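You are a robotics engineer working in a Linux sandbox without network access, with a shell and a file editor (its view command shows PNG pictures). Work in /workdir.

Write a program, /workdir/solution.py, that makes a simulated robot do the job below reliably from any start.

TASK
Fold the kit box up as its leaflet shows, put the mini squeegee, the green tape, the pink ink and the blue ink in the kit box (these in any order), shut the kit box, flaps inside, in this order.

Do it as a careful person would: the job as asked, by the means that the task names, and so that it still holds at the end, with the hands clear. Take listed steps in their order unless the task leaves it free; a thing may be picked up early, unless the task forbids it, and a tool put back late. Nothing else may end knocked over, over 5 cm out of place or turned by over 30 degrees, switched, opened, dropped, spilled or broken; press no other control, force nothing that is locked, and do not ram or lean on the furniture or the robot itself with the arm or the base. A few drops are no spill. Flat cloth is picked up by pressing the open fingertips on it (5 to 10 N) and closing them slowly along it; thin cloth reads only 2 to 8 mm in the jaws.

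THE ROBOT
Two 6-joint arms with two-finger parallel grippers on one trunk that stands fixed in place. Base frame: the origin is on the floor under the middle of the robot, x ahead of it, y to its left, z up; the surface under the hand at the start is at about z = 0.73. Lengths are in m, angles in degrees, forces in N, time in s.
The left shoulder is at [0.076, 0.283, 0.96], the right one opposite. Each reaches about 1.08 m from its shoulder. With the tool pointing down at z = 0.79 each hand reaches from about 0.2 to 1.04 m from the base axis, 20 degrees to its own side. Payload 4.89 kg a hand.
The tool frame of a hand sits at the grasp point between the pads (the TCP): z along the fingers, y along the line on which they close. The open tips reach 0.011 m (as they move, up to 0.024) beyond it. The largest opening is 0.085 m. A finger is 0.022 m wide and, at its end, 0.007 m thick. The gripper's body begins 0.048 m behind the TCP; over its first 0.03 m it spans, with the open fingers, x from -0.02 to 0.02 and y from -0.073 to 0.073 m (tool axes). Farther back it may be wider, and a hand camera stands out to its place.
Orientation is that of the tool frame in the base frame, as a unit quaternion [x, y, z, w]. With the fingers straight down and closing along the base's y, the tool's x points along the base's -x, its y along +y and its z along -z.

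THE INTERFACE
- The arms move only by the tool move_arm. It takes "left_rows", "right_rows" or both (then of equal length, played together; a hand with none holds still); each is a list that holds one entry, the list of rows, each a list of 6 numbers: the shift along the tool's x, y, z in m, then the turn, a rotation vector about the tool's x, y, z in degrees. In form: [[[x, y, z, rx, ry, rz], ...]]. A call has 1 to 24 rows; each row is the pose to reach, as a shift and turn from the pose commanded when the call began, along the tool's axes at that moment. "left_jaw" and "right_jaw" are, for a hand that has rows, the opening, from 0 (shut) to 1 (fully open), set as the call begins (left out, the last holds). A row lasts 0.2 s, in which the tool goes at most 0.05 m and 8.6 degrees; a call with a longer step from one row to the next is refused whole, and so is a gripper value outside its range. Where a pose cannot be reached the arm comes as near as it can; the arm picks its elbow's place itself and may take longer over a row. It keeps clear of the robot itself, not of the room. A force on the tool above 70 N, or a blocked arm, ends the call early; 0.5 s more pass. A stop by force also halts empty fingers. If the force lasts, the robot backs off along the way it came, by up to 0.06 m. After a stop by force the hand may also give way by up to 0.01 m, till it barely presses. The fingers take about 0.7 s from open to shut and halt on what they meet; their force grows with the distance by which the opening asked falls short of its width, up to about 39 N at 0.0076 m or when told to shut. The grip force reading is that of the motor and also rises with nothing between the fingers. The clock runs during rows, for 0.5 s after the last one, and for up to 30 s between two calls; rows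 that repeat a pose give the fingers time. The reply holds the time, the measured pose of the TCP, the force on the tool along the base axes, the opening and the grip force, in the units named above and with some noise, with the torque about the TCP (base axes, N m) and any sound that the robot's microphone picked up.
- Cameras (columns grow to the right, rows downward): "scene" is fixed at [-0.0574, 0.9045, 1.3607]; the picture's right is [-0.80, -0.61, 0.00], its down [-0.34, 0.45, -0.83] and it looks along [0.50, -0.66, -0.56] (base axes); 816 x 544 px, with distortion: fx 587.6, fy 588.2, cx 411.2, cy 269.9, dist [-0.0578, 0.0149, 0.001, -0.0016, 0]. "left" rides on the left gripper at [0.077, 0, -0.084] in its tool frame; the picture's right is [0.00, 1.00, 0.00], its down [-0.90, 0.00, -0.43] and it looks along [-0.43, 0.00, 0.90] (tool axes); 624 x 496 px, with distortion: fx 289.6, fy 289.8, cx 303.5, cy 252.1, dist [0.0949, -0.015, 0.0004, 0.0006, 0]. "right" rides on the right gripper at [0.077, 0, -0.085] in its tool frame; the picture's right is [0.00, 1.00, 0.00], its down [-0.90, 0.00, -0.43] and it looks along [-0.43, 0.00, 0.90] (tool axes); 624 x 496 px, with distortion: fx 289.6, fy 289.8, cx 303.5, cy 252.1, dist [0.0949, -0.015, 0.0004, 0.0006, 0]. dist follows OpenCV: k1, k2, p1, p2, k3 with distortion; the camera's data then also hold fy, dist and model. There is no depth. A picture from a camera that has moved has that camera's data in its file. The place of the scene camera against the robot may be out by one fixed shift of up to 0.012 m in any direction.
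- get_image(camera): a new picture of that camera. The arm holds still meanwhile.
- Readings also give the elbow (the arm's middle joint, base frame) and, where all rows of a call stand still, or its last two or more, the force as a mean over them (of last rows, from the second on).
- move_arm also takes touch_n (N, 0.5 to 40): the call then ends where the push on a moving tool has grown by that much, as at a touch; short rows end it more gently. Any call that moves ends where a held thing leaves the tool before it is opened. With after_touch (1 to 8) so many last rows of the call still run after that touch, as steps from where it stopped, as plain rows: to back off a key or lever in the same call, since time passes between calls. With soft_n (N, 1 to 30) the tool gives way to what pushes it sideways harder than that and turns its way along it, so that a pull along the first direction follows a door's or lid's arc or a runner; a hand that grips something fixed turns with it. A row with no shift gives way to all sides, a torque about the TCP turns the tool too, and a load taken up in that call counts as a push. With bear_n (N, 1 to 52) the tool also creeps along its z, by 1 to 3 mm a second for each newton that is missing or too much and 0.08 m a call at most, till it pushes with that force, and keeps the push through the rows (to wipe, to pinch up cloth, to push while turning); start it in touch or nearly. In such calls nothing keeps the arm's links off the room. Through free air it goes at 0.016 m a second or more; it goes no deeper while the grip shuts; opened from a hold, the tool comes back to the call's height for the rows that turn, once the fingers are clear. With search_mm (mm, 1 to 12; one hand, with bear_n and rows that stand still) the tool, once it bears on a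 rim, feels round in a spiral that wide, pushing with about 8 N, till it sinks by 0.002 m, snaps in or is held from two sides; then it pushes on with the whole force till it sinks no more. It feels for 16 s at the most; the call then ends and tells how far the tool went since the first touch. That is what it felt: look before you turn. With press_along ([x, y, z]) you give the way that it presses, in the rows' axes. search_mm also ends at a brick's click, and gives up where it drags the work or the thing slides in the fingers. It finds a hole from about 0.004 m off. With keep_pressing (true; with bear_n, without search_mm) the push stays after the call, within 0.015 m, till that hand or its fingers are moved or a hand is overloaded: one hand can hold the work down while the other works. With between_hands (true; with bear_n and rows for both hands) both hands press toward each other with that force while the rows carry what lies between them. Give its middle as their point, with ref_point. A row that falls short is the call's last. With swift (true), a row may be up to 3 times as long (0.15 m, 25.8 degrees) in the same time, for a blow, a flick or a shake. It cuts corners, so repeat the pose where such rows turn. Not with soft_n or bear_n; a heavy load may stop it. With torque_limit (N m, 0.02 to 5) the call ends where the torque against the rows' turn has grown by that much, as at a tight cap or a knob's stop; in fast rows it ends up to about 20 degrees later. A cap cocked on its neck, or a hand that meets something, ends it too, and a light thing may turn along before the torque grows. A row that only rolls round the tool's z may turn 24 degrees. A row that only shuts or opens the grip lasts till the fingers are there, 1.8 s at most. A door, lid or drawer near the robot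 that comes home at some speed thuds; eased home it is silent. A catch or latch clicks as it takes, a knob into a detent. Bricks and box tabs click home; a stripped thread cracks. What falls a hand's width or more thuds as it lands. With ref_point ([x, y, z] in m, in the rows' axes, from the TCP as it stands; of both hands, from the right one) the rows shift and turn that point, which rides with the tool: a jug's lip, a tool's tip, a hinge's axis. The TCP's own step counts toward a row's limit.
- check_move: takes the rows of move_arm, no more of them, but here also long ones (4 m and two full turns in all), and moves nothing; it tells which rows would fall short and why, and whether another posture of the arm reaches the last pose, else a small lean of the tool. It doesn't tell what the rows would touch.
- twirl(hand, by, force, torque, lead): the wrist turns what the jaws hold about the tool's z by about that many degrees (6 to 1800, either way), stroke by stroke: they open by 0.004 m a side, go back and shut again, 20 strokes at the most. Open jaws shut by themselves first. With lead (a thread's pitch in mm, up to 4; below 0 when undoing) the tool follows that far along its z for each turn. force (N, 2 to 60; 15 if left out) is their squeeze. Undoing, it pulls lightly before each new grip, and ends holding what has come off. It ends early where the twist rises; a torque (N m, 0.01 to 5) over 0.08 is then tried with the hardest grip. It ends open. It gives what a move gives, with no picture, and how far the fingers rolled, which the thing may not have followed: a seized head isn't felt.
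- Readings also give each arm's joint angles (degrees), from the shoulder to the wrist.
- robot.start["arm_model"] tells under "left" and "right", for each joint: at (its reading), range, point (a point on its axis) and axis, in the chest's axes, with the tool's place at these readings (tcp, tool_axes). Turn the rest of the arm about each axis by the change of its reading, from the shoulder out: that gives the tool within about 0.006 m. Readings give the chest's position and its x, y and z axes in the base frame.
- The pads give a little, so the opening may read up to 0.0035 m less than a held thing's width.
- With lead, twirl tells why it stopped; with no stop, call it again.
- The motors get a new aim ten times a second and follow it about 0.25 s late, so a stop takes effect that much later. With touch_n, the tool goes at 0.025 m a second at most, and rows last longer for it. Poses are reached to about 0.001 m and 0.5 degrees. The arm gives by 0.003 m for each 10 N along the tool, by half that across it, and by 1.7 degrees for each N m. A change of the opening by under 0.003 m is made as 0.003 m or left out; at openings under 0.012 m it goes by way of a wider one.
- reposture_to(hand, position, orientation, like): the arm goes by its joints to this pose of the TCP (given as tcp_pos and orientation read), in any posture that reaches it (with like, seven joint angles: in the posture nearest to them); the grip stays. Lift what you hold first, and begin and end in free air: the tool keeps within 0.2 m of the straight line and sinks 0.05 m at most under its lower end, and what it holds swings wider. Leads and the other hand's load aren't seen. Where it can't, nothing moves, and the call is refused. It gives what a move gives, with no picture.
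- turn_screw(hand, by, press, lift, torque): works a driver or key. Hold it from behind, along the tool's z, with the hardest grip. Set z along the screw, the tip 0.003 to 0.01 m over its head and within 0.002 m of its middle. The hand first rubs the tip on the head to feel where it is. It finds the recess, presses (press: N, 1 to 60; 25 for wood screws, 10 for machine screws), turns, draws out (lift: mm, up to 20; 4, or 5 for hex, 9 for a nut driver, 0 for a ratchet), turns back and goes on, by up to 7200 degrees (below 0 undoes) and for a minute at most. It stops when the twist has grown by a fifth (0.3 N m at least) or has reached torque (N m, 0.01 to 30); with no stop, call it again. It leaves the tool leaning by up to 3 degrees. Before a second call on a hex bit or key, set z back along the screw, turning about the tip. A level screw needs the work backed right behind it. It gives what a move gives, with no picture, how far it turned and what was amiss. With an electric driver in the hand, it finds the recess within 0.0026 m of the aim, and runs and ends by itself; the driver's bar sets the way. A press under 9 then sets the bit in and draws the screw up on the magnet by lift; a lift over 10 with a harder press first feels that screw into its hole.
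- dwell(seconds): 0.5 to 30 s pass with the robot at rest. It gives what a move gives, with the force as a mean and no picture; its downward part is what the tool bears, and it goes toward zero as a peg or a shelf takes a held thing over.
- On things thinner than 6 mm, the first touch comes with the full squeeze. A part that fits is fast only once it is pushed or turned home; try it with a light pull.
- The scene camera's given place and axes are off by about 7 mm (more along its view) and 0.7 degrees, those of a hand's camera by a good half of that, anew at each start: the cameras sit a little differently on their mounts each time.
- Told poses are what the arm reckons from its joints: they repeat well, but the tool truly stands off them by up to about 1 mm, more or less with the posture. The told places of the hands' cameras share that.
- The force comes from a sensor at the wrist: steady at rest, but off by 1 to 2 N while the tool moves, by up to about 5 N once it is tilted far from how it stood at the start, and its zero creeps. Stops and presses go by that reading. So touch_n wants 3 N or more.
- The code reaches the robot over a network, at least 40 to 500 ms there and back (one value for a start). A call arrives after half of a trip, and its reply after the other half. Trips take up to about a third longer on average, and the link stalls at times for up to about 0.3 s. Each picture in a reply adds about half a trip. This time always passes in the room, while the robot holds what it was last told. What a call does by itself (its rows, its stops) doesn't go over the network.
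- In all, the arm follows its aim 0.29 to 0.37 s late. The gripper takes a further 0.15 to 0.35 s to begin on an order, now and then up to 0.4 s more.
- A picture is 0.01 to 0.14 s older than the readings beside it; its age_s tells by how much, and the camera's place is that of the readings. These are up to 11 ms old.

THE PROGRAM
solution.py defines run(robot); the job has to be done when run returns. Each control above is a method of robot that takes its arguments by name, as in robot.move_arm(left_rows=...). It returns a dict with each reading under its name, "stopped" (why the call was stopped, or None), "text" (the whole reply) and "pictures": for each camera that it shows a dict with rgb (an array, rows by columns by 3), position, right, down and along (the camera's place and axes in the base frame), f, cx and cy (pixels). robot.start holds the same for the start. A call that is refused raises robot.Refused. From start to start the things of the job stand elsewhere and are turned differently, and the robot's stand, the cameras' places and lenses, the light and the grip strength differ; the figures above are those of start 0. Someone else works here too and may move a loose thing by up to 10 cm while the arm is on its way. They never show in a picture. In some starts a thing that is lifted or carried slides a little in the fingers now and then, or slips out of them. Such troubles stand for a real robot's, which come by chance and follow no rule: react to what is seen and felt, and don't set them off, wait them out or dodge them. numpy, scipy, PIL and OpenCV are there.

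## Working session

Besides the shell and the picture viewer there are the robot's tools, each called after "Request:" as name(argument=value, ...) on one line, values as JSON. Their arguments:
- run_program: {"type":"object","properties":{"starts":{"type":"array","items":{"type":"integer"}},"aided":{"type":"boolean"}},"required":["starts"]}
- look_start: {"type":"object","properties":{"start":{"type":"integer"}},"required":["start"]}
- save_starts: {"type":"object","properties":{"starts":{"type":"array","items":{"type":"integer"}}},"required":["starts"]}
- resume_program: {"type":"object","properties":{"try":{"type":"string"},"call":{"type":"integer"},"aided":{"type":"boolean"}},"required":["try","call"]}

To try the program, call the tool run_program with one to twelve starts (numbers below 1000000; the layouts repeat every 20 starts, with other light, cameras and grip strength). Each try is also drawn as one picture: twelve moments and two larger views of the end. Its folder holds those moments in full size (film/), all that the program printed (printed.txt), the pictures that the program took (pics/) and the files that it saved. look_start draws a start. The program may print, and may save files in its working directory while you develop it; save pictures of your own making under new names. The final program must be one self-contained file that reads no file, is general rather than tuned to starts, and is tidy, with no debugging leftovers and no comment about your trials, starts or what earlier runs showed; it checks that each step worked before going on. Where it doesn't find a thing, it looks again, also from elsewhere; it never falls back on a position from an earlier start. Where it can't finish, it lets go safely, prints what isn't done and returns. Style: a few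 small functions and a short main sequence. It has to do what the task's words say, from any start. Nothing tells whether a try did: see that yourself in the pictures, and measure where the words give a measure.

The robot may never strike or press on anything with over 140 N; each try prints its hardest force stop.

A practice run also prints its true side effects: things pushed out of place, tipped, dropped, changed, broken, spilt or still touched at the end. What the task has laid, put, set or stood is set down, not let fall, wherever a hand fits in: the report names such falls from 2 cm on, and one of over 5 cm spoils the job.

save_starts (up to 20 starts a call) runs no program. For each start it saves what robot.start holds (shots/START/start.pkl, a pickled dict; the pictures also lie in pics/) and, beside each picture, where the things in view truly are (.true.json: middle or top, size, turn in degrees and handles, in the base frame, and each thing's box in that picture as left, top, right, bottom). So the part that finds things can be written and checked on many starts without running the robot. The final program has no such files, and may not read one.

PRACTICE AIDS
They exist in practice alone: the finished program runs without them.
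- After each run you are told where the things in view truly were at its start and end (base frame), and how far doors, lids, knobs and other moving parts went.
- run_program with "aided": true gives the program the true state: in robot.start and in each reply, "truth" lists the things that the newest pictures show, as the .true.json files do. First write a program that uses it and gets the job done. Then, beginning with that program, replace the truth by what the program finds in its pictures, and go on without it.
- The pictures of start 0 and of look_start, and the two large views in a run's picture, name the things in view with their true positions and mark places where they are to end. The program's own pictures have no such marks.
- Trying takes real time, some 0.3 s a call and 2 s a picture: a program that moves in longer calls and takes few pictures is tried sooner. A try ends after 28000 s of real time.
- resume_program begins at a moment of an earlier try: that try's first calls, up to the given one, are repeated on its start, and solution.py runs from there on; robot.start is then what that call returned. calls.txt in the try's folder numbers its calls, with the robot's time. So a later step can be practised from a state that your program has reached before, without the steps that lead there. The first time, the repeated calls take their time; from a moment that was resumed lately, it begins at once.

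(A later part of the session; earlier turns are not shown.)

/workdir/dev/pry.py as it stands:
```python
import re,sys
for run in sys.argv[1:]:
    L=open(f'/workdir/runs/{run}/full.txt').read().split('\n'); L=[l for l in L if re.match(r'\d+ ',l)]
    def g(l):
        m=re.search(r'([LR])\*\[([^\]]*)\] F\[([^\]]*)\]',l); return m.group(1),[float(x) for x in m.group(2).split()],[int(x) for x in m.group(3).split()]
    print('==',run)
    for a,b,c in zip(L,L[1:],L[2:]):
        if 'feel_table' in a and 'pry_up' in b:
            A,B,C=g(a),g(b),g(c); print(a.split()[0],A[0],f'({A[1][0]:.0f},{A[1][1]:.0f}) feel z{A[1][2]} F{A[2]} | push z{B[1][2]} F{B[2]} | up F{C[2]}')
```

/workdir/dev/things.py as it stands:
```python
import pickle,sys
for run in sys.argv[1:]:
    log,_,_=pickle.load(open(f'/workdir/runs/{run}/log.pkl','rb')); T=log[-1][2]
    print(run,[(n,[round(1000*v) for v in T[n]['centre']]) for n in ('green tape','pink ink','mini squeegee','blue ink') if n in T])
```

Request:
run_program(starts=[60,61,62,63,64,65,66,67], aided=true)

```text
start 60: the program ran to its end; ended at 779 s after 385 calls; force stops 0; side effects: none; picture: runs/083_start60/film.png
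truly, at the start (base frame, m): kit box middle [0.509, 0.303, 0.731], turned 7.0 degrees; mini squeegee middle [0.4, 0.052, 0.739], turned 3.0 degrees; kit box inside top [0.509, 0.305, 0.733], turned 7.0 degrees; green tape middle [0.333, -0.276, 0.739], turned -151.0 degrees; pink ink middle [0.477, -0.145, 0.744], turned 95.0 degrees; blue ink middle [0.64, -0.037, 0.744], turned 37.0 degrees; box leaflet middle [0.789, 0.256, 0.863], turned -94.0 degrees; kit box right back ear middle [0.604, 0.431, 0.731], turned to 0.0 degrees (shut 90.0, open 0.0); kit box right side middle [0.619, 0.317, 0.731], turned to 0.0 degrees (shut 90.0, open 0.0); kit box right lid wing middle [0.58, 0.543, 0.731], turned to 0.0 degrees (shut 90.0, open 0.0); letter i block middle [0.555, -0.3, 0.742], turned -110.0 degrees; kit box back wall middle [0.495, 0.418, 0.731], turned to -0.0 degrees (shut 90.0, open 0.0); kit box right front ear middle [0.634, 0.2, 0.731], turned to -0.0 degrees (shut 90.0, open 0.0); letter p block middle [0.445, -0.305, 0.742], turned -78.0 degrees; kit box lid middle [0.481, 0.527, 0.731], turned to 0.0 degrees (shut 90.0, open 0.0); kit box front wall middle [0.524, 0.188, 0.731], turned to -0.0 degrees (shut 90.0, open 0.0)
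truly, at the end (base frame, m): kit box middle [0.398, 0.024, 0.731], turned 0.0 degrees; mini squeegee middle [0.423, 0.0, 0.742], turned 89.0 degrees; kit box inside top [0.399, 0.026, 0.733], turned 0.0 degrees; pink ink middle [0.437, 0.071, 0.747], turned 125.0 degrees; blue ink middle [0.357, -0.004, 0.747], turned 97.0 degrees; kit box lid middle [0.399, 0.031, 0.777], turned to 94.2 degrees (shut 90.0, open 0.0); kit box wall top middle [0.398, -0.064, 0.78], turned to 84.6 degrees (shut 90.0, open 0.0); kit box left lid wing middle [0.317, 0.029, 0.758], turned to 92.8 degrees (shut 90.0, open 0.0); kit box back wall middle [0.399, 0.117, 0.756], turned to 87.5 degrees (shut 90.0, open 0.0); kit box left side middle [0.313, 0.025, 0.756], turned to 91.2 degrees (shut 90.0, open 0.0); kit box right lid wing middle [0.48, 0.028, 0.758], turned to 90.5 degrees (shut 90.0, open 0.0); kit box left back ear middle [0.34, 0.113, 0.755], turned to 89.5 degrees (shut 90.0, open 0.0); kit box right side middle [0.484, 0.024, 0.756], turned to 91.3 degrees (shut 90.0, open 0.0); kit box right back ear middle [0.458, 0.112, 0.755], turned to 89.5 degrees (shut 90.0, open 0.0); kit box inner wall middle [0.398, -0.061, 0.756], turned to 95.0 degrees (shut 90.0, open 0.0); kit box lid flap middle [0.398, -0.056, 0.755], turned to 84.9 degrees (shut 90.0, open 0.0)
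truly, parts that move: kit box right back ear turns from 90 (shut) to 0 (open) degrees: 0 at the start, -16.8 to 164.7 on the way, 89.5 at the end; kit box right side turns from 90 (shut) to 0 (open) degrees: 0 at the start, 0 to 142.2 on the way, 91.3 at the end; kit box right lid wing turns from 90 (shut) to 0 (open) degrees: 0 at the start, 0 to 162.2 on the way, 90.5 at the end; kit box back wall turns from 90 (shut) to 0 (open) degrees: -0 at the start, -1.9 to 87.5 on the way, 87.5 at the end; kit box right front ear turns from 90 (shut) to 0 (open) degrees: -0 at the start, -16.9 to 158.5 on the way, 89.6 at the end; kit box lid turns from 90 (shut) to 0 (open) degrees: 0 at the start, -1.3 to 94.2 on the way, 94.2 at the end; kit box front wall turns from 90 (shut) to 0 (open) degrees: -0 at the start, -0.1 to 91 on the way, 89.5 at the end; kit box lid flap turns from 90 (shut) to 0 (open) degrees: 0 at the start, 0 to 104.8 on the way, 84.9 at the end
#385 end F1 [398,23,-0.4] err(-0.0,-0.6) LS91 RS91 LFE90 RFE90 LBE90 RBE90 FW90 WT85 IW95 BW88 LID94 LW93 RW90 FL85

start 61: the program ran to its end; ended at 761 s after 371 calls; force stops 0; side effects: none; picture: runs/083_start61/film.png
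truly, at the start (base frame, m): kit box middle [0.319, 0.099, 0.731], turned -1.0 degrees; mini squeegee middle [0.568, -0.101, 0.739], turned 3.0 degrees; kit box inside top [0.319, 0.101, 0.733], turned -1.0 degrees; green tape middle [0.467, -0.246, 0.739], turned -12.0 degrees; pink ink middle [0.384, -0.263, 0.744], turned -50.0 degrees; blue ink middle [0.348, -0.146, 0.744], turned -158.0 degrees; box leaflet middle [0.683, 0.251, 0.863], turned -87.0 degrees; letter i block middle [0.505, -0.35, 0.742], turned -110.0 degrees; type leaflet middle [0.714, -0.61, 0.863], turned -90.0 degrees; kit box right back ear middle [0.431, 0.213, 0.731], turned to 0.0 degrees (shut 90.0, open 0.0); letter p block middle [0.395, -0.355, 0.742], turned -78.0 degrees; kit box right side middle [0.43, 0.097, 0.731], turned to 0.0 degrees (shut 90.0, open 0.0); kit box right lid wing middle [0.423, 0.327, 0.731], turned to 0.0 degrees (shut 90.0, open 0.0); kit box right front ear middle [0.428, -0.02, 0.731], turned to -0.0 degrees (shut 90.0, open 0.0); kit box back wall middle [0.321, 0.215, 0.731], turned to -0.0 degrees (shut 90.0, open 0.0); kit box lid middle [0.322, 0.325, 0.731], turned to 0.0 degrees (shut 90.0, open 0.0)
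truly, at the end (base frame, m): kit box middle [0.4, 0.029, 0.731], turned -1.0 degrees; mini squeegee middle [0.423, 0.005, 0.742], turned 89.0 degrees; kit box inside top [0.4, 0.03, 0.733], turned -1.0 degrees; blue ink middle [0.359, 0.004, 0.747], turned -129.0 degrees; kit box lid middle [0.4, 0.036, 0.777], turned to 94.0 degrees (shut 90.0, open 0.0); kit box wall top middle [0.399, -0.06, 0.78], turned to 86.3 degrees (shut 90.0, open 0.0); kit box left lid wing middle [0.318, 0.034, 0.758], turned to 90.6 degrees (shut 90.0, open 0.0); kit box back wall middle [0.401, 0.121, 0.756], turned to 87.5 degrees (shut 90.0, open 0.0); kit box left side middle [0.313, 0.03, 0.756], turned to 89.5 degrees (shut 90.0, open 0.0); kit box right lid wing middle [0.482, 0.032, 0.758], turned to 90.3 degrees (shut 90.0, open 0.0); kit box left back ear middle [0.341, 0.118, 0.756], turned to 89.4 degrees (shut 90.0, open 0.0); kit box right side middle [0.487, 0.028, 0.756], turned to 89.6 degrees (shut 90.0, open 0.0); kit box right back ear middle [0.461, 0.117, 0.756], turned to 89.4 degrees (shut 90.0, open 0.0); kit box lid flap middle [0.399, -0.052, 0.755], turned to 85.4 degrees (shut 90.0, open 0.0); kit box inner wall middle [0.399, -0.056, 0.756], turned to 93.0 degrees (shut 90.0, open 0.0); kit box front wall middle [0.399, -0.063, 0.756], turned to 89.4 degrees (shut 90.0, open 0.0)
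truly, parts that move: kit box right back ear turns from 90 (shut) to 0 (open) degrees: 0 at the start, -13.3 to 161.5 on the way, 89.4 at the end; kit box right side turns from 90 (shut) to 0 (open) degrees: 0 at the start, 0 to 140.9 on the way, 89.6 at the end; kit box right lid wing turns from 90 (shut) to 0 (open) degrees: 0 at the start, 0 to 158.5 on the way, 90.3 at the end; kit box right front ear turns from 90 (shut) to 0 (open) degrees: -0 at the start, -13.3 to 157.8 on the way, 89.6 at the end; kit box back wall turns from 90 (shut) to 0 (open) degrees: -0 at the start, -2 to 87.5 on the way, 87.5 at the end; kit box lid turns from 90 (shut) to 0 (open) degrees: 0 at the start, -1.5 to 94.1 on the way, 94 at the end; kit box lid flap turns from 90 (shut) to 0 (open) degrees: 0 at the start, 0 to 105.3 on the way, 85.4 at the end; kit box left back ear turns from 90 (shut) to 0 (open) degrees: 0 at the start, -12.6 to 161.2 on the way, 89.4 at the end
#371 end F1 [399,28,-0.8] err(-0.7,-1.4) LS90 RS90 LFE90 RFE90 LBE89 RBE89 FW89 WT86 IW93 BW88 LID94 LW91 RW90 FL85

start 62: the program ran to its end; ended at 811 s after 370 calls; force stops 0; side effects: none; picture: runs/083_start62/film.png
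truly, at the start (base frame, m): kit box middle [0.511, 0.113, 0.731], turned -7.0 degrees; mini squeegee middle [0.566, -0.229, 0.739], turned -43.0 degrees; kit box inside top [0.511, 0.114, 0.733], turned -7.0 degrees; green tape middle [0.467, -0.24, 0.739], turned -103.0 degrees; pink ink middle [0.553, -0.32, 0.744], turned -2.0 degrees; blue ink middle [0.384, -0.219, 0.744], turned -11.0 degrees; box leaflet middle [0.827, 0.088, 0.863], turned -77.0 degrees; kit box right side middle [0.62, 0.099, 0.731], turned to 0.0 degrees (shut 90.0, open 0.0); kit box right front ear middle [0.606, -0.018, 0.731], turned to -0.0 degrees (shut 90.0, open 0.0); letter i block middle [0.605, -0.45, 0.742], turned -110.0 degrees; kit box right back ear middle [0.635, 0.213, 0.731], turned to 0.0 degrees (shut 90.0, open 0.0); kit box front wall middle [0.496, -0.002, 0.731], turned to -0.0 degrees (shut 90.0, open 0.0); letter p block middle [0.495, -0.455, 0.742], turned -78.0 degrees; kit box back wall middle [0.525, 0.227, 0.731], turned to -0.0 degrees (shut 90.0, open 0.0); kit box wall top middle [0.493, -0.029, 0.731], turned to -0.0 degrees (shut 90.0, open 0.0); kit box inner wall middle [0.49, -0.056, 0.731], turned to 0.0 degrees (shut 90.0, open 0.0)
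truly, at the end (base frame, m): kit box middle [0.398, 0.025, 0.731], turned 0.0 degrees; mini squeegee middle [0.424, 0.003, 0.742], turned -90.0 degrees; kit box inside top [0.398, 0.027, 0.733], turned 0.0 degrees; green tape middle [0.374, 0.072, 0.742], turned -74.0 degrees; blue ink middle [0.358, -0.002, 0.747], turned 19.0 degrees; kit box lid middle [0.398, 0.032, 0.776], turned to 94.6 degrees (shut 90.0, open 0.0); kit box wall top middle [0.398, -0.063, 0.78], turned to 86.0 degrees (shut 90.0, open 0.0); kit box left lid wing middle [0.317, 0.029, 0.757], turned to 93.5 degrees (shut 90.0, open 0.0); kit box back wall middle [0.397, 0.118, 0.756], turned to 87.5 degrees (shut 90.0, open 0.0); kit box left side middle [0.312, 0.025, 0.756], turned to 91.2 degrees (shut 90.0, open 0.0); kit box left back ear middle [0.339, 0.113, 0.755], turned to 89.5 degrees (shut 90.0, open 0.0); kit box right lid wing middle [0.48, 0.03, 0.757], turned to 89.8 degrees (shut 90.0, open 0.0); kit box right side middle [0.484, 0.026, 0.756], turned to 91.3 degrees (shut 90.0, open 0.0); kit box right back ear middle [0.456, 0.114, 0.755], turned to 89.5 degrees (shut 90.0, open 0.0); kit box inner wall middle [0.398, -0.06, 0.756], turned to 93.2 degrees (shut 90.0, open 0.0); kit box lid flap middle [0.398, -0.055, 0.753], turned to 85.0 degrees (shut 90.0, open 0.0)
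truly, parts that move: kit box right side turns from 90 (shut) to 0 (open) degrees: 0 at the start, 0 to 141.3 on the way, 91.3 at the end; kit box right front ear turns from 90 (shut) to 0 (open) degrees: -0 at the start, -14.2 to 159 on the way, 89.6 at the end; kit box right back ear turns from 90 (shut) to 0 (open) degrees: 0 at the start, -14.2 to 164.8 on the way, 89.5 at the end; kit box front wall turns from 90 (shut) to 0 (open) degrees: -0 at the start, -0.1 to 91.2 on the way, 89.4 at the end; kit box back wall turns from 90 (shut) to 0 (open) degrees: -0 at the start, -1.8 to 87.5 on the way, 87.5 at the end; kit box wall top turns from 90 (shut) to 0 (open) degrees: -0 at the start, -0 to 92 on the way, 86 at the end; kit box inner wall turns from 90 (shut) to 0 (open) degrees: 0 at the start, 0 to 148.4 on the way, 93.2 at the end; kit box lid flap turns from 90 (shut) to 0 (open) degrees: 0 at the start, 0 to 108.8 on the way, 85 at the end
#370 end F1 [398,25,0.4] err(0.3,0.0) LS91 RS91 LFE90 RFE90 LBE90 RBE90 FW89 WT86 IW93 BW88 LID95 LW94 RW90 FL85

start 63: the program ran to its end; ended at 853 s after 399 calls; force stops 0; side effects: none; picture: runs/083_start63/film.png
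truly, at the start (base frame, m): kit box middle [0.437, 0.188, 0.731], turned -19.0 degrees; mini squeegee middle [0.564, -0.048, 0.739], turned 64.0 degrees; kit box inside top [0.437, 0.19, 0.733], turned -19.0 degrees; green tape middle [0.438, -0.178, 0.739], turned 157.0 degrees; pink ink middle [0.269, -0.033, 0.744], turned 142.0 degrees; box leaflet middle [0.745, 0.13, 0.863], turned -87.0 degrees; kit box right back ear middle [0.579, 0.261, 0.731], turned to 0.0 degrees (shut 90.0, open 0.0); kit box right lid wing middle [0.607, 0.372, 0.731], turned to 0.0 degrees (shut 90.0, open 0.0); letter i block middle [0.505, -0.35, 0.742], turned -110.0 degrees; kit box right side middle [0.541, 0.152, 0.731], turned to 0.0 degrees (shut 90.0, open 0.0); kit box back wall middle [0.475, 0.297, 0.731], turned to -0.0 degrees (shut 90.0, open 0.0); kit box lid middle [0.511, 0.402, 0.731], turned to 0.0 degrees (shut 90.0, open 0.0); kit box right front ear middle [0.503, 0.041, 0.731], turned to -0.0 degrees (shut 90.0, open 0.0); kit box lid flap middle [0.545, 0.502, 0.731], turned to 0.0 degrees (shut 90.0, open 0.0); kit box inner wall middle [0.381, 0.027, 0.731], turned to 0.0 degrees (shut 90.0, open 0.0); kit box left lid wing middle [0.417, 0.438, 0.731], turned to 0.0 degrees (shut 90.0, open 0.0)
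truly, at the end (base frame, m): kit box middle [0.398, 0.026, 0.731], turned -1.0 degrees; mini squeegee middle [0.422, 0.002, 0.742], turned 89.0 degrees; kit box inside top [0.398, 0.028, 0.733], turned -1.0 degrees; green tape middle [0.375, 0.074, 0.742], turned -173.0 degrees; pink ink middle [0.439, 0.072, 0.747], turned 178.0 degrees; blue ink middle [0.358, 0.0, 0.747], turned -46.0 degrees; kit box lid middle [0.398, 0.033, 0.777], turned to 94.3 degrees (shut 90.0, open 0.0); kit box wall top middle [0.397, -0.062, 0.78], turned to 84.8 degrees (shut 90.0, open 0.0); kit box left lid wing middle [0.317, 0.032, 0.758], turned to 93.9 degrees (shut 90.0, open 0.0); kit box back wall middle [0.399, 0.119, 0.756], turned to 87.5 degrees (shut 90.0, open 0.0); kit box left side middle [0.312, 0.027, 0.756], turned to 91.2 degrees (shut 90.0, open 0.0); kit box right lid wing middle [0.479, 0.03, 0.758], turned to 90.5 degrees (shut 90.0, open 0.0); kit box left back ear middle [0.34, 0.115, 0.755], turned to 89.5 degrees (shut 90.0, open 0.0); kit box right side middle [0.484, 0.025, 0.756], turned to 91.2 degrees (shut 90.0, open 0.0); kit box right back ear middle [0.458, 0.114, 0.755], turned to 89.7 degrees (shut 90.0, open 0.0); kit box inner wall middle [0.397, -0.059, 0.756], turned to 94.6 degrees (shut 90.0, open 0.0)
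truly, parts that move: kit box right back ear turns from 90 (shut) to 0 (open) degrees: 0 at the start, -13.7 to 164.9 on the way, 89.7 at the end; kit box right lid wing turns from 90 (shut) to 0 (open) degrees: 0 at the start, 0 to 161.2 on the way, 90.5 at the end; kit box right side turns from 90 (shut) to 0 (open) degrees: 0 at the start, 0 to 141.1 on the way, 91.2 at the end; kit box back wall turns from 90 (shut) to 0 (open) degrees: -0 at the start, -2 to 87.5 on the way, 87.5 at the end; kit box lid turns from 90 (shut) to 0 (open) degrees: 0 at the start, -1.4 to 94.4 on the way, 94.3 at the end; kit box right front ear turns from 90 (shut) to 0 (open) degrees: -0 at the start, -13.8 to 157.6 on the way, 89.6 at the end; kit box lid flap turns from 90 (shut) to 0 (open) degrees: 0 at the start, 0 to 106.4 on the way, 85 at the end; kit box inner wall turns from 90 (shut) to 0 (open) degrees: 0 at the start, 0 to 148.1 on the way, 94.6 at the end
 pick 28 pink ink (270,-33,240) 0 False w66.1
#399 end F1 [399,26,-0.6] err(0.6,0.1) LS91 RS91 LFE90 RFE90 LBE90 RBE90 FW89 WT85 IW95 BW88 LID94 LW94 RW90 FL85

start 64: the program ran to its end; ended at 927 s after 432 calls; force stops 0; side effects: none; picture: runs/083_start64/film.png
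truly, at the start (base frame, m): kit box middle [0.348, 0.256, 0.731], turned -15.0 degrees; mini squeegee middle [0.532, -0.14, 0.739], turned 151.0 degrees; kit box inside top [0.348, 0.257, 0.733], turned -15.0 degrees; green tape middle [0.368, -0.152, 0.739], turned -158.0 degrees; pink ink middle [0.325, -0.046, 0.744], turned -28.0 degrees; blue ink middle [0.443, -0.026, 0.744], turned 99.0 degrees; box leaflet middle [0.673, 0.261, 0.863], turned -93.0 degrees; kit box right back ear middle [0.483, 0.339, 0.731], turned to 0.0 degrees (shut 90.0, open 0.0); kit box right side middle [0.455, 0.228, 0.731], turned to 0.0 degrees (shut 90.0, open 0.0); letter i block middle [0.505, -0.3, 0.742], turned -110.0 degrees; kit box back wall middle [0.377, 0.368, 0.731], turned to -0.0 degrees (shut 90.0, open 0.0); kit box right lid wing middle [0.503, 0.452, 0.731], turned to 0.0 degrees (shut 90.0, open 0.0); kit box right front ear middle [0.425, 0.114, 0.731], turned to -0.0 degrees (shut 90.0, open 0.0); kit box lid middle [0.405, 0.474, 0.731], turned to 0.0 degrees (shut 90.0, open 0.0); letter p block middle [0.395, -0.305, 0.742], turned -78.0 degrees; kit box front wall middle [0.318, 0.143, 0.731], turned to -0.0 degrees (shut 90.0, open 0.0)
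truly, at the end (base frame, m): kit box middle [0.398, 0.028, 0.731], turned -1.0 degrees; mini squeegee middle [0.423, 0.004, 0.742], turned -91.0 degrees; kit box inside top [0.398, 0.03, 0.733], turned -1.0 degrees; green tape middle [0.375, 0.075, 0.742], turned -129.0 degrees; pink ink middle [0.441, 0.075, 0.747], turned 2.0 degrees; blue ink middle [0.359, 0.001, 0.747], turned 104.0 degrees; kit box lid middle [0.398, 0.035, 0.777], turned to 94.3 degrees (shut 90.0, open 0.0); kit box wall top middle [0.398, -0.06, 0.78], turned to 85.2 degrees (shut 90.0, open 0.0); kit box left lid wing middle [0.318, 0.033, 0.758], turned to 93.4 degrees (shut 90.0, open 0.0); kit box back wall middle [0.399, 0.121, 0.756], turned to 87.5 degrees (shut 90.0, open 0.0); kit box left side middle [0.312, 0.029, 0.756], turned to 91.2 degrees (shut 90.0, open 0.0); kit box right lid wing middle [0.48, 0.032, 0.758], turned to 90.0 degrees (shut 90.0, open 0.0); kit box left back ear middle [0.34, 0.117, 0.755], turned to 89.5 degrees (shut 90.0, open 0.0); kit box right side middle [0.484, 0.027, 0.756], turned to 91.2 degrees (shut 90.0, open 0.0); kit box right back ear middle [0.458, 0.116, 0.755], turned to 89.5 degrees (shut 90.0, open 0.0); kit box inner wall middle [0.398, -0.057, 0.756], turned to 94.2 degrees (shut 90.0, open 0.0)
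truly, parts that move: kit box right back ear turns from 90 (shut) to 0 (open) degrees: 0 at the start, -12.1 to 163.4 on the way, 89.5 at the end; kit box right side turns from 90 (shut) to 0 (open) degrees: 0 at the start, 0 to 140.4 on the way, 91.2 at the end; kit box back wall turns from 90 (shut) to 0 (open) degrees: -0 at the start, -1.7 to 87.5 on the way, 87.5 at the end; kit box right lid wing turns from 90 (shut) to 0 (open) degrees: 0 at the start, 0 to 160.4 on the way, 90 at the end; kit box right front ear turns from 90 (shut) to 0 (open) degrees: -0 at the start, -12.2 to 157.2 on the way, 89.6 at the end; kit box lid turns from 90 (shut) to 0 (open) degrees: 0 at the start, -1.3 to 94.4 on the way, 94.3 at the end; kit box front wall turns from 90 (shut) to 0 (open) degrees: -0 at the start, -0.1 to 90.9 on the way, 89.4 at the end; kit box lid flap turns from 90 (shut) to 0 (open) degrees: 0 at the start, -0.1 to 102.4 on the way, 85.1 at the end
#432 end F1 [399,28,-0.5] err(1.0,-0.1) LS91 RS91 LFE90 RFE90 LBE90 RBE90 FW89 WT85 IW94 BW88 LID94 LW93 RW90 FL85

start 65: the program ran to its end; ended at 871 s after 369 calls; force stops 0; side effects: none; picture: runs/083_start65/film.png
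truly, at the start (base frame, m): kit box middle [0.399, 0.189, 0.731], turned 13.0 degrees; mini squeegee middle [0.629, -0.044, 0.739], turned 59.0 degrees; kit box inside top [0.398, 0.191, 0.733], turned 13.0 degrees; green tape middle [0.413, -0.08, 0.739], turned -153.0 degrees; pink ink middle [0.545, -0.213, 0.744], turned 178.0 degrees; blue ink middle [0.408, -0.182, 0.744], turned -2.0 degrees; box leaflet middle [0.784, 0.273, 0.863], turned -103.0 degrees; letter i block middle [0.555, -0.3, 0.742], turned -110.0 degrees; kit box right side middle [0.507, 0.214, 0.731], turned to 0.0 degrees (shut 90.0, open 0.0); kit box right back ear middle [0.481, 0.326, 0.731], turned to 0.0 degrees (shut 90.0, open 0.0); kit box right front ear middle [0.533, 0.1, 0.731], turned to -0.0 degrees (shut 90.0, open 0.0); type leaflet middle [0.764, -0.56, 0.863], turned -90.0 degrees; kit box right lid wing middle [0.445, 0.436, 0.731], turned to 0.0 degrees (shut 90.0, open 0.0); kit box back wall middle [0.373, 0.302, 0.731], turned to -0.0 degrees (shut 90.0, open 0.0); kit box front wall middle [0.425, 0.076, 0.731], turned to -0.0 degrees (shut 90.0, open 0.0); kit box wall top middle [0.431, 0.05, 0.731], turned to -0.0 degrees (shut 90.0, open 0.0)
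truly, at the end (base frame, m): kit box middle [0.398, 0.026, 0.731], turned -1.0 degrees; mini squeegee middle [0.423, 0.002, 0.742], turned 89.0 degrees; kit box inside top [0.398, 0.028, 0.733], turned -1.0 degrees; green tape middle [0.375, 0.075, 0.742], turned -124.0 degrees; pink ink middle [0.439, 0.073, 0.747], turned -107.0 degrees; blue ink middle [0.357, 0.001, 0.747], turned 27.0 degrees; kit box lid middle [0.398, 0.034, 0.777], turned to 94.2 degrees (shut 90.0, open 0.0); kit box wall top middle [0.397, -0.062, 0.78], turned to 86.4 degrees (shut 90.0, open 0.0); kit box left lid wing middle [0.317, 0.032, 0.758], turned to 93.7 degrees (shut 90.0, open 0.0); kit box back wall middle [0.399, 0.119, 0.756], turned to 87.5 degrees (shut 90.0, open 0.0); kit box left side middle [0.312, 0.028, 0.756], turned to 91.2 degrees (shut 90.0, open 0.0); kit box right lid wing middle [0.48, 0.03, 0.758], turned to 89.9 degrees (shut 90.0, open 0.0); kit box left back ear middle [0.34, 0.116, 0.755], turned to 89.5 degrees (shut 90.0, open 0.0); kit box right side middle [0.484, 0.025, 0.756], turned to 90.6 degrees (shut 90.0, open 0.0); kit box right back ear middle [0.459, 0.114, 0.755], turned to 89.5 degrees (shut 90.0, open 0.0); kit box lid flap middle [0.397, -0.054, 0.755], turned to 85.4 degrees (shut 90.0, open 0.0)
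truly, parts that move: kit box right side turns from 90 (shut) to 0 (open) degrees: 0 at the start, 0 to 141 on the way, 90.6 at the end; kit box right back ear turns from 90 (shut) to 0 (open) degrees: 0 at the start, -13.4 to 164.6 on the way, 89.5 at the end; kit box right front ear turns from 90 (shut) to 0 (open) degrees: -0 at the start, -13.4 to 158.5 on the way, 89.6 at the end; kit box right lid wing turns from 90 (shut) to 0 (open) degrees: 0 at the start, 0 to 160.1 on the way, 89.9 at the end; kit box back wall turns from 90 (shut) to 0 (open) degrees: -0 at the start, -2.1 to 87.5 on the way, 87.5 at the end; kit box front wall turns from 90 (shut) to 0 (open) degrees: -0 at the start, -0.1 to 91 on the way, 89.4 at the end; kit box wall top turns from 90 (shut) to 0 (open) degrees: -0 at the start, -0 to 92.6 on the way, 86.4 at the end; kit box lid flap turns from 90 (shut) to 0 (open) degrees: 0 at the start, 0 to 108.6 on the way, 85.4 at the end
#369 end F1 [398,27,-0.6] err(0.5,0.7) LS91 RS91 LFE90 RFE90 LBE90 RBE90 FW89 WT86 IW93 BW88 LID94 LW94 RW90 FL85

start 66: the program ran to its end; ended at 856 s after 417 calls; force stops 0; side effects: none; picture: runs/083_start66/film.png
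truly, at the start (base frame, m): kit box middle [0.483, 0.152, 0.731], turned -12.0 degrees; mini squeegee middle [0.351, -0.18, 0.739], turned 89.0 degrees; kit box inside top [0.483, 0.153, 0.733], turned -12.0 degrees; green tape middle [0.308, -0.063, 0.739], turned -10.0 degrees; pink ink middle [0.57, -0.193, 0.744], turned -43.0 degrees; blue ink middle [0.384, -0.081, 0.744], turned -11.0 degrees; letter i block middle [0.555, -0.35, 0.742], turned -110.0 degrees; kit box right lid wing middle [0.628, 0.356, 0.731], turned to 0.0 degrees (shut 90.0, open 0.0); kit box right back ear middle [0.615, 0.242, 0.731], turned to 0.0 degrees (shut 90.0, open 0.0); letter p block middle [0.445, -0.355, 0.742], turned -78.0 degrees; box leaflet middle [0.806, 0.105, 0.863], turned -93.0 degrees; kit box lid middle [0.529, 0.373, 0.731], turned to 0.0 degrees (shut 90.0, open 0.0); kit box back wall middle [0.507, 0.265, 0.731], turned to -0.0 degrees (shut 90.0, open 0.0); kit box right side middle [0.591, 0.129, 0.731], turned to 0.0 degrees (shut 90.0, open 0.0); kit box lid flap middle [0.551, 0.477, 0.731], turned to 0.0 degrees (shut 90.0, open 0.0); kit box left lid wing middle [0.431, 0.397, 0.731], turned to 0.0 degrees (shut 90.0, open 0.0)
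truly, at the end (base frame, m): kit box middle [0.397, 0.028, 0.731], turned 0.0 degrees; kit box inside top [0.397, 0.029, 0.733], turned 0.0 degrees; green tape middle [0.374, 0.074, 0.742], turned 18.0 degrees; pink ink middle [0.436, 0.075, 0.747], turned 31.0 degrees; kit box lid middle [0.397, 0.035, 0.776], turned to 94.6 degrees (shut 90.0, open 0.0); kit box wall top middle [0.396, -0.061, 0.78], turned to 84.2 degrees (shut 90.0, open 0.0); kit box left lid wing middle [0.316, 0.033, 0.757], turned to 92.7 degrees (shut 90.0, open 0.0); kit box back wall middle [0.397, 0.12, 0.756], turned to 87.5 degrees (shut 90.0, open 0.0); kit box left side middle [0.311, 0.028, 0.756], turned to 91.2 degrees (shut 90.0, open 0.0); kit box left back ear middle [0.338, 0.116, 0.755], turned to 89.5 degrees (shut 90.0, open 0.0); kit box right lid wing middle [0.479, 0.032, 0.757], turned to 90.2 degrees (shut 90.0, open 0.0); kit box right side middle [0.483, 0.027, 0.756], turned to 90.9 degrees (shut 90.0, open 0.0); kit box right back ear middle [0.457, 0.116, 0.755], turned to 89.5 degrees (shut 90.0, open 0.0); kit box inner wall middle [0.396, -0.057, 0.757], turned to 95.7 degrees (shut 90.0, open 0.0); kit box lid flap middle [0.396, -0.053, 0.753], turned to 84.2 degrees (shut 90.0, open 0.0); kit box front wall middle [0.396, -0.064, 0.756], turned to 89.5 degrees (shut 90.0, open 0.0)
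truly, parts that move: kit box right lid wing turns from 90 (shut) to 0 (open) degrees: 0 at the start, 0 to 160.2 on the way, 90.2 at the end; kit box right back ear turns from 90 (shut) to 0 (open) degrees: 0 at the start, -12.9 to 163.4 on the way, 89.5 at the end; kit box lid turns from 90 (shut) to 0 (open) degrees: 0 at the start, -1.2 to 94.7 on the way, 94.6 at the end; kit box back wall turns from 90 (shut) to 0 (open) degrees: -0 at the start, -1.9 to 87.5 on the way, 87.5 at the end; kit box right side turns from 90 (shut) to 0 (open) degrees: 0 at the start, 0 to 140.7 on the way, 90.9 at the end; kit box lid flap turns from 90 (shut) to 0 (open) degrees: 0 at the start, 0 to 98.8 on the way, 84.2 at the end; kit box left lid wing turns from 90 (shut) to 0 (open) degrees: 0 at the start, 0 to 159.2 on the way, 92.7 at the end; kit box inner wall turns from 90 (shut) to 0 (open) degrees: 0 at the start, 0 to 147.4 on the way, 95.7 at the end
#417 end F1 [397,27,-0.2] err(-0.3,-1.4) LS91 RS91 LFE90 RFE90 LBE90 RBE90 FW90 WT84 IW96 BW88 LID95 LW93 RW90 FL84

start 67: the program ran to its end; ended at 787 s after 387 calls; force stops 0; side effects: none; picture: runs/083_start67/film.png
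truly, at the start (base frame, m): kit box middle [0.388, 0.268, 0.731], turned 16.0 degrees; mini squeegee middle [0.646, 0.089, 0.739], turned 174.0 degrees; kit box inside top [0.388, 0.27, 0.733], turned 16.0 degrees; green tape middle [0.589, -0.102, 0.739], turned -109.0 degrees; pink ink middle [0.389, -0.011, 0.744], turned 143.0 degrees; blue ink middle [0.353, -0.14, 0.744], turned 52.0 degrees; box leaflet middle [0.714, 0.391, 0.863], turned -87.0 degrees; letter i block middle [0.555, -0.25, 0.742], turned -110.0 degrees; letter p block middle [0.445, -0.255, 0.742], turned -78.0 degrees; kit box right back ear middle [0.464, 0.409, 0.731], turned to 0.0 degrees (shut 90.0, open 0.0); kit box right side middle [0.495, 0.298, 0.731], turned to 0.0 degrees (shut 90.0, open 0.0); kit box right front ear middle [0.526, 0.185, 0.731], turned to -0.0 degrees (shut 90.0, open 0.0); kit box right lid wing middle [0.424, 0.516, 0.731], turned to 0.0 degrees (shut 90.0, open 0.0); kit box inner wall middle [0.434, 0.105, 0.731], turned to 0.0 degrees (shut 90.0, open 0.0); kit box wall top middle [0.427, 0.13, 0.731], turned to -0.0 degrees (shut 90.0, open 0.0); kit box back wall middle [0.357, 0.38, 0.731], turned to -0.0 degrees (shut 90.0, open 0.0)
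truly, at the end (base frame, m): kit box middle [0.399, 0.024, 0.731], turned 0.0 degrees; mini squeegee middle [0.423, 0.0, 0.742], turned -91.0 degrees; kit box inside top [0.399, 0.025, 0.733], turned 0.0 degrees; green tape middle [0.376, 0.071, 0.742], turned -95.0 degrees; pink ink middle [0.444, 0.07, 0.747], turned 172.0 degrees; blue ink middle [0.359, -0.002, 0.747], turned 81.0 degrees; kit box lid middle [0.399, 0.031, 0.777], turned to 93.9 degrees (shut 90.0, open 0.0); kit box wall top middle [0.398, -0.065, 0.78], turned to 84.4 degrees (shut 90.0, open 0.0); kit box left lid wing middle [0.318, 0.029, 0.759], turned to 93.2 degrees (shut 90.0, open 0.0); kit box back wall middle [0.4, 0.116, 0.756], turned to 87.5 degrees (shut 90.0, open 0.0); kit box left side middle [0.313, 0.025, 0.756], turned to 91.2 degrees (shut 90.0, open 0.0); kit box right lid wing middle [0.481, 0.027, 0.759], turned to 90.0 degrees (shut 90.0, open 0.0); kit box left back ear middle [0.341, 0.113, 0.755], turned to 89.7 degrees (shut 90.0, open 0.0); kit box right side middle [0.485, 0.023, 0.756], turned to 90.5 degrees (shut 90.0, open 0.0); kit box right back ear middle [0.459, 0.112, 0.755], turned to 89.8 degrees (shut 90.0, open 0.0); kit box lid flap middle [0.398, -0.056, 0.756], turned to 85.7 degrees (shut 90.0, open 0.0)
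truly, parts that move: kit box right back ear turns from 90 (shut) to 0 (open) degrees: 0 at the start, -14.8 to 162.1 on the way, 89.8 at the end; kit box right side turns from 90 (shut) to 0 (open) degrees: 0 at the start, 0 to 141.7 on the way, 90.5 at the end; kit box right front ear turns from 90 (shut) to 0 (open) degrees: -0 at the start, -14.9 to 158.8 on the way, 89.6 at the end; kit box right lid wing turns from 90 (shut) to 0 (open) degrees: 0 at the start, 0 to 160.1 on the way, 90 at the end; kit box inner wall turns from 90 (shut) to 0 (open) degrees: 0 at the start, 0 to 147.9 on the way, 94.9 at the end; kit box wall top turns from 90 (shut) to 0 (open) degrees: -0 at the start, -0 to 90.7 on the way, 84.4 at the end; kit box back wall turns from 90 (shut) to 0 (open) degrees: -0 at the start, -1.9 to 87.5 on the way, 87.5 at the end; kit box front wall turns from 90 (shut) to 0 (open) degrees: -0 at the start, -0.1 to 91.1 on the way, 89.4 at the end
#387 end F1 [399,24,-0.5] err(0.4,-0.2) LS91 RS90 LFE90 RFE90 LBE90 RBE90 FW89 WT84 IW95 BW88 LID94 LW93 RW90 FL86
```

```bash
cd /workdir/dev; python3 things.py 083_start6{0,1,2,3,4,5,6,7} | cut -c1-170; python3 pry.py 083_start6{0,1,2,3,4,5,6,7} 076_start{101,39,31} | awk '/==/{printf "\n%s: ",$2; next} {printf "%s ",$3}' ; echo; python3 pry.py 083_start6{0,1,2,3,4,5,6,7} | grep -E "\((-?[0-9]),(-20|-16|36)" | sort -k3,3 -t, | cut -c1-100; grep -h "^#" ../runs/083_start6*/log.txt | grep -E " F(5[8-9]|[6-9][0-9])"
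```

```text
083_start60 [('green tape', [374, 71, 742]), ('pink ink', [437, 71, 747]), ('mini squeegee', [423, 0, 742]), ('blue ink', [357, -4, 747])]
083_start61 [('green tape', [377, 76, 742]), ('pink ink', [439, 75, 747]), ('mini squeegee', [423, 5, 742]), ('blue ink', [359, 4, 747])]
083_start62 [('green tape', [374, 72, 742]), ('pink ink', [438, 73, 747]), ('mini squeegee', [424, 3, 742]), ('blue ink', [358, -2, 747])]
083_start63 [('green tape', [375, 74, 742]), ('pink ink', [439, 72, 747]), ('mini squeegee', [422, 2, 742]), ('blue ink', [358, 0, 747])]
083_start64 [('green tape', [375, 75, 742]), ('pink ink', [441, 75, 747]), ('mini squeegee', [423, 4, 742]), ('blue ink', [359, 1, 747])]
083_start65 [('green tape', [375, 75, 742]), ('pink ink', [439, 73, 747]), ('mini squeegee', [423, 2, 742]), ('blue ink', [357, 1, 747])]
083_start66 [('green tape', [374, 74, 742]), ('pink ink', [436, 75, 747]), ('mini squeegee', [421, 4, 742]), ('blue ink', [356, 1, 747])]
083_start67 [('green tape', [376, 71, 742]), ('pink ink', [444, 70, 747]), ('mini squeegee', [423, 0, 742]), ('blue ink', [359, -2, 747])]

083_start60: (152,-5) (-151,-5) (-151,-4) (-0,-209) (0,-164) (138,215) (-138,215) (-0,368) 
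083_start61: (151,-4) (-150,-5) (0,-209) (-0,-163) (138,215) (-137,215) (-0,369) 
083_start62: (152,-5) (-151,-4) (0,-209) (-0,-164) (138,216) (-138,215) (0,368) 
083_start63: (151,-4) (-151,-6) (0,-209) (0,-164) (138,215) (-138,215) (0,369) 
083_start64: (151,-5) (-151,-5) (0,-209) (-0,-164) (138,215) (-138,215) (0,369) 
083_start65: (152,-5) (-151,-5) (0,-209) (-0,-164) (138,215) (-137,214) (0,368) 
083_start66: (152,-5) (-151,-6) (-0,-209) (0,-164) (139,216) (-138,216) (0,368) 
083_start67: (151,-5) (-150,-5) (0,-208) (1,-164) (138,216) (-138,214) (-0,368) 
076_start101: (151,-5) (-151,-4) (-0,-208) (0,-164) (138,215) (-137,215) (0,369) 
076_start39: (151,-5) (-151,-5) (0,-209) (0,-164) (138,215) (-138,215) (0,368) 
076_start31: (152,-6) (-152,-6) (-151,-5) (1,-208) (0,-164) (138,215) (-138,215) (-0,369) 
101 R (0,-209) feel z0.7 F[0, -1, 7] | push z1.2 F[-1, -18, 3] | up F[-1, -14, 10]
101 R (0,-209) feel z1.0 F[-3, -1, 8] | push z1.3 F[0, -16, 2] | up F[-2, -15, 10]
109 R (-0,-163) feel z-0.0 F[0, -1, 4] | push z0.4 F[-1, -19, 3] | up F[-2, -12, 8]
115 R (-0,-209) feel z1.0 F[0, -1, 8] | push z1.5 F[-1, -15, 1] | up F[-2, -14, 9]
117 R (0,-208) feel z0.8 F[0, -1, 7] | push z1.1 F[0, -20, 4] | up F[-2, -15, 12]
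123 R (0,-164) feel z1.2 F[0, -1, 6] | push z1.3 F[1, -16, 3] | up F[-1, -12, 9]
139 R (0,-164) feel z1.1 F[0, -1, 7] | push z1.3 F[-1, -18, 2] | up F[-1, -12, 8]
149 R (0,-209) feel z1.0 F[1, -1, 7] | push z1.2 F[0, -18, 6] | up F[-2, -16, 12]
258 L (-0,368) feel z0.7 F[0, -1, 6] | push z1.1 F[0, 26, 0] | up F[-1, 19, 16]
270 L (0,369) feel z0.6 F[1, -1, 7] | push z1.3 F[0, 28, 0] | up F[-2, 18, 16]
289 L (0,369) feel z0.8 F[-2, -1, 10] | push z1.6 F[-1, 24, 4] | up F[-1, 18, 15]
101 R (0,-209) feel z0.1 F[-1, -2, 4] | push z0.4 F[0, -16, 2] | up F[-3, -14, 9]
109 R (-0,-164) feel z1.0 F[0, -2, 7] | push z1.1 F[0, -21, 5] | up F[-1, -12, 10]
125 R (1,-164) feel z0.8 F[0, -2, 8] | push z1.3 F[0, -18, 4] | up F[-2, -14, 11]
131 R (0,-209) feel z1.0 F[-2, -2, 8] | push z1.2 F[-1, -15, 3] | up F[-2, -13, 8]
288 L (0,368) feel z0.8 F[-1, -2, 9] | push z1.1 F[-1, 27, 2] | up F[-1, 18, 16]
157 R (-0,-164) feel z0.7 F[-1, -3, 9] | push z1.0 F[-2, -21, 4] | up F[-1, -14, 11]
109 R (-0,-164) feel z1.1 F[0, 0, 7] | push z1.3 F[1, -17, 4] | up F[-3, -12, 9]
157 R (0,-164) feel z0.7 F[1, 0, 4] | push z1.2 F[3, -16, 2] | up F[0, -10, 8]
240 L (0,368) feel z0.9 F[0, 0, 8] | push z1.2 F[1, 23, 0] | up F[-3, 18, 14]
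241 L (0,368) feel z0.7 F[-1, 0, 8] | push z1.2 F[-2, 26, 4] | up F[-4, 19, 16]
242 L (-0,369) feel z0.8 F[-2, 0, 7] | push z1.2 F[-1, 28, 1] | up F[-3, 19, 16]
256 L (-0,368) feel z0.6 F[-1, 0, 8] | push z1.2 F[0, 26, 0] | up F[-3, 19, 16]
149 R (-0,-209) feel z0.7 F[0, 1, 7] | push z1.2 F[0, -15, 2] | up F[0, -14, 9]
#161 m F60 [390,159,-0.6] err(-1.6,-1.7) LS90 RS90 FW89 WT90 IW89
#160 m F62 [400,170,0.1] err(0.8,0.7) LS90 RS90 FW89 WT90 IW89
#159 m F58 [391,164,-0.3] err(-0.3,1.1) LS90 RS90 FW89 WT91 IW88
```

```bash
cd /workdir/dev; cat layouts.py | head -40; ls ../shots | head -30
```

```text
import json,glob,numpy as np,cv2,pickle
def things(s):
    T={}
    for f in glob.glob(f'/workdir/shots/{s}/pics/*.true.json'):
        for t in json.load(open(f))['things']: T[t['name']]=t
    return T
OUT=np.array([(84,-196),(84,-146),(88,-140),(89.5,-148),(133,-148),(135,-88),(135,88),(133,143.5),(82,146),(122,190),(122,305),(77,312),(66,352.5)])/1000
OUT=np.r_[OUT,OUT[::-1]*[-1,1]]
def rz(a): a=np.radians(a); return np.array([[np.cos(a),-np.sin(a)],[np.sin(a),np.cos(a)]])
if __name__=='__main__':
    tiles=[]
    for s in range(20):
        T=things(s); im=np.full((270,390,3),255,np.uint8)
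        px=lambda P:np.int32(np.c_[(0.8-P[:,1])*280,(1.05-P[:,0])*280])
        for n,t in T.items():
            if n.startswith('kit box ') : continue
            c=np.array(t['centre'][:2])
            if n=='kit box': P=OUT@rz(t['yaw']).T+c; col=(80,140,190)
            else:
                P=np.array([(1,1),(1,-1),(-1,-1),(-1,1)])*np.array(t['size'][:2])/2@rz(t['yaw']).T+c
                col={'mini squeegee':(0,120,255),'green tape':(0,180,0),'pink ink':(200,0,255),'blue ink':(255,0,0)}.get(n,(150,150,150))
            cv2.fillPoly(im,[px(P)],col)
        cv2.polylines(im,[px(np.array([(0.17,0.6),(0.17,-0.6)]))],0,(0,0,0))
        cv2.polylines(im,[px(np.array([(0.1,0),(1,0)]))],0,(200,200,200))
        cv2.putText(im,str(s),(5,20),0,0.7,(0,0,0),2); cv2.rectangle(im,(0,0),(389,269),(0,0,0)); tiles.append(im)
        k=T.get('kit box'); l=T.get('box leaflet')
        print(s,k['centre'][:2],k['yaw'],k['size'],'leaf',l and (l['centre'][:2],l['yaw']),[n for n in T if not n.startswith('kit box') and 'leaflet' not in n and n not in('mini squeegee','green tape','pink ink','blue ink')],sum(n in T for n in('mini squeegee','green tape','pink ink','blue ink')))
    cv2.imwrite('/tmp/v.png',cv2.vconcat([cv2.hconcat(tiles[i:i+4]) for i in range(0,20,4)]))
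0
1
10
11
12
13
14
15
16
17
18
19
2
3
4
5
6
7
8
9
```

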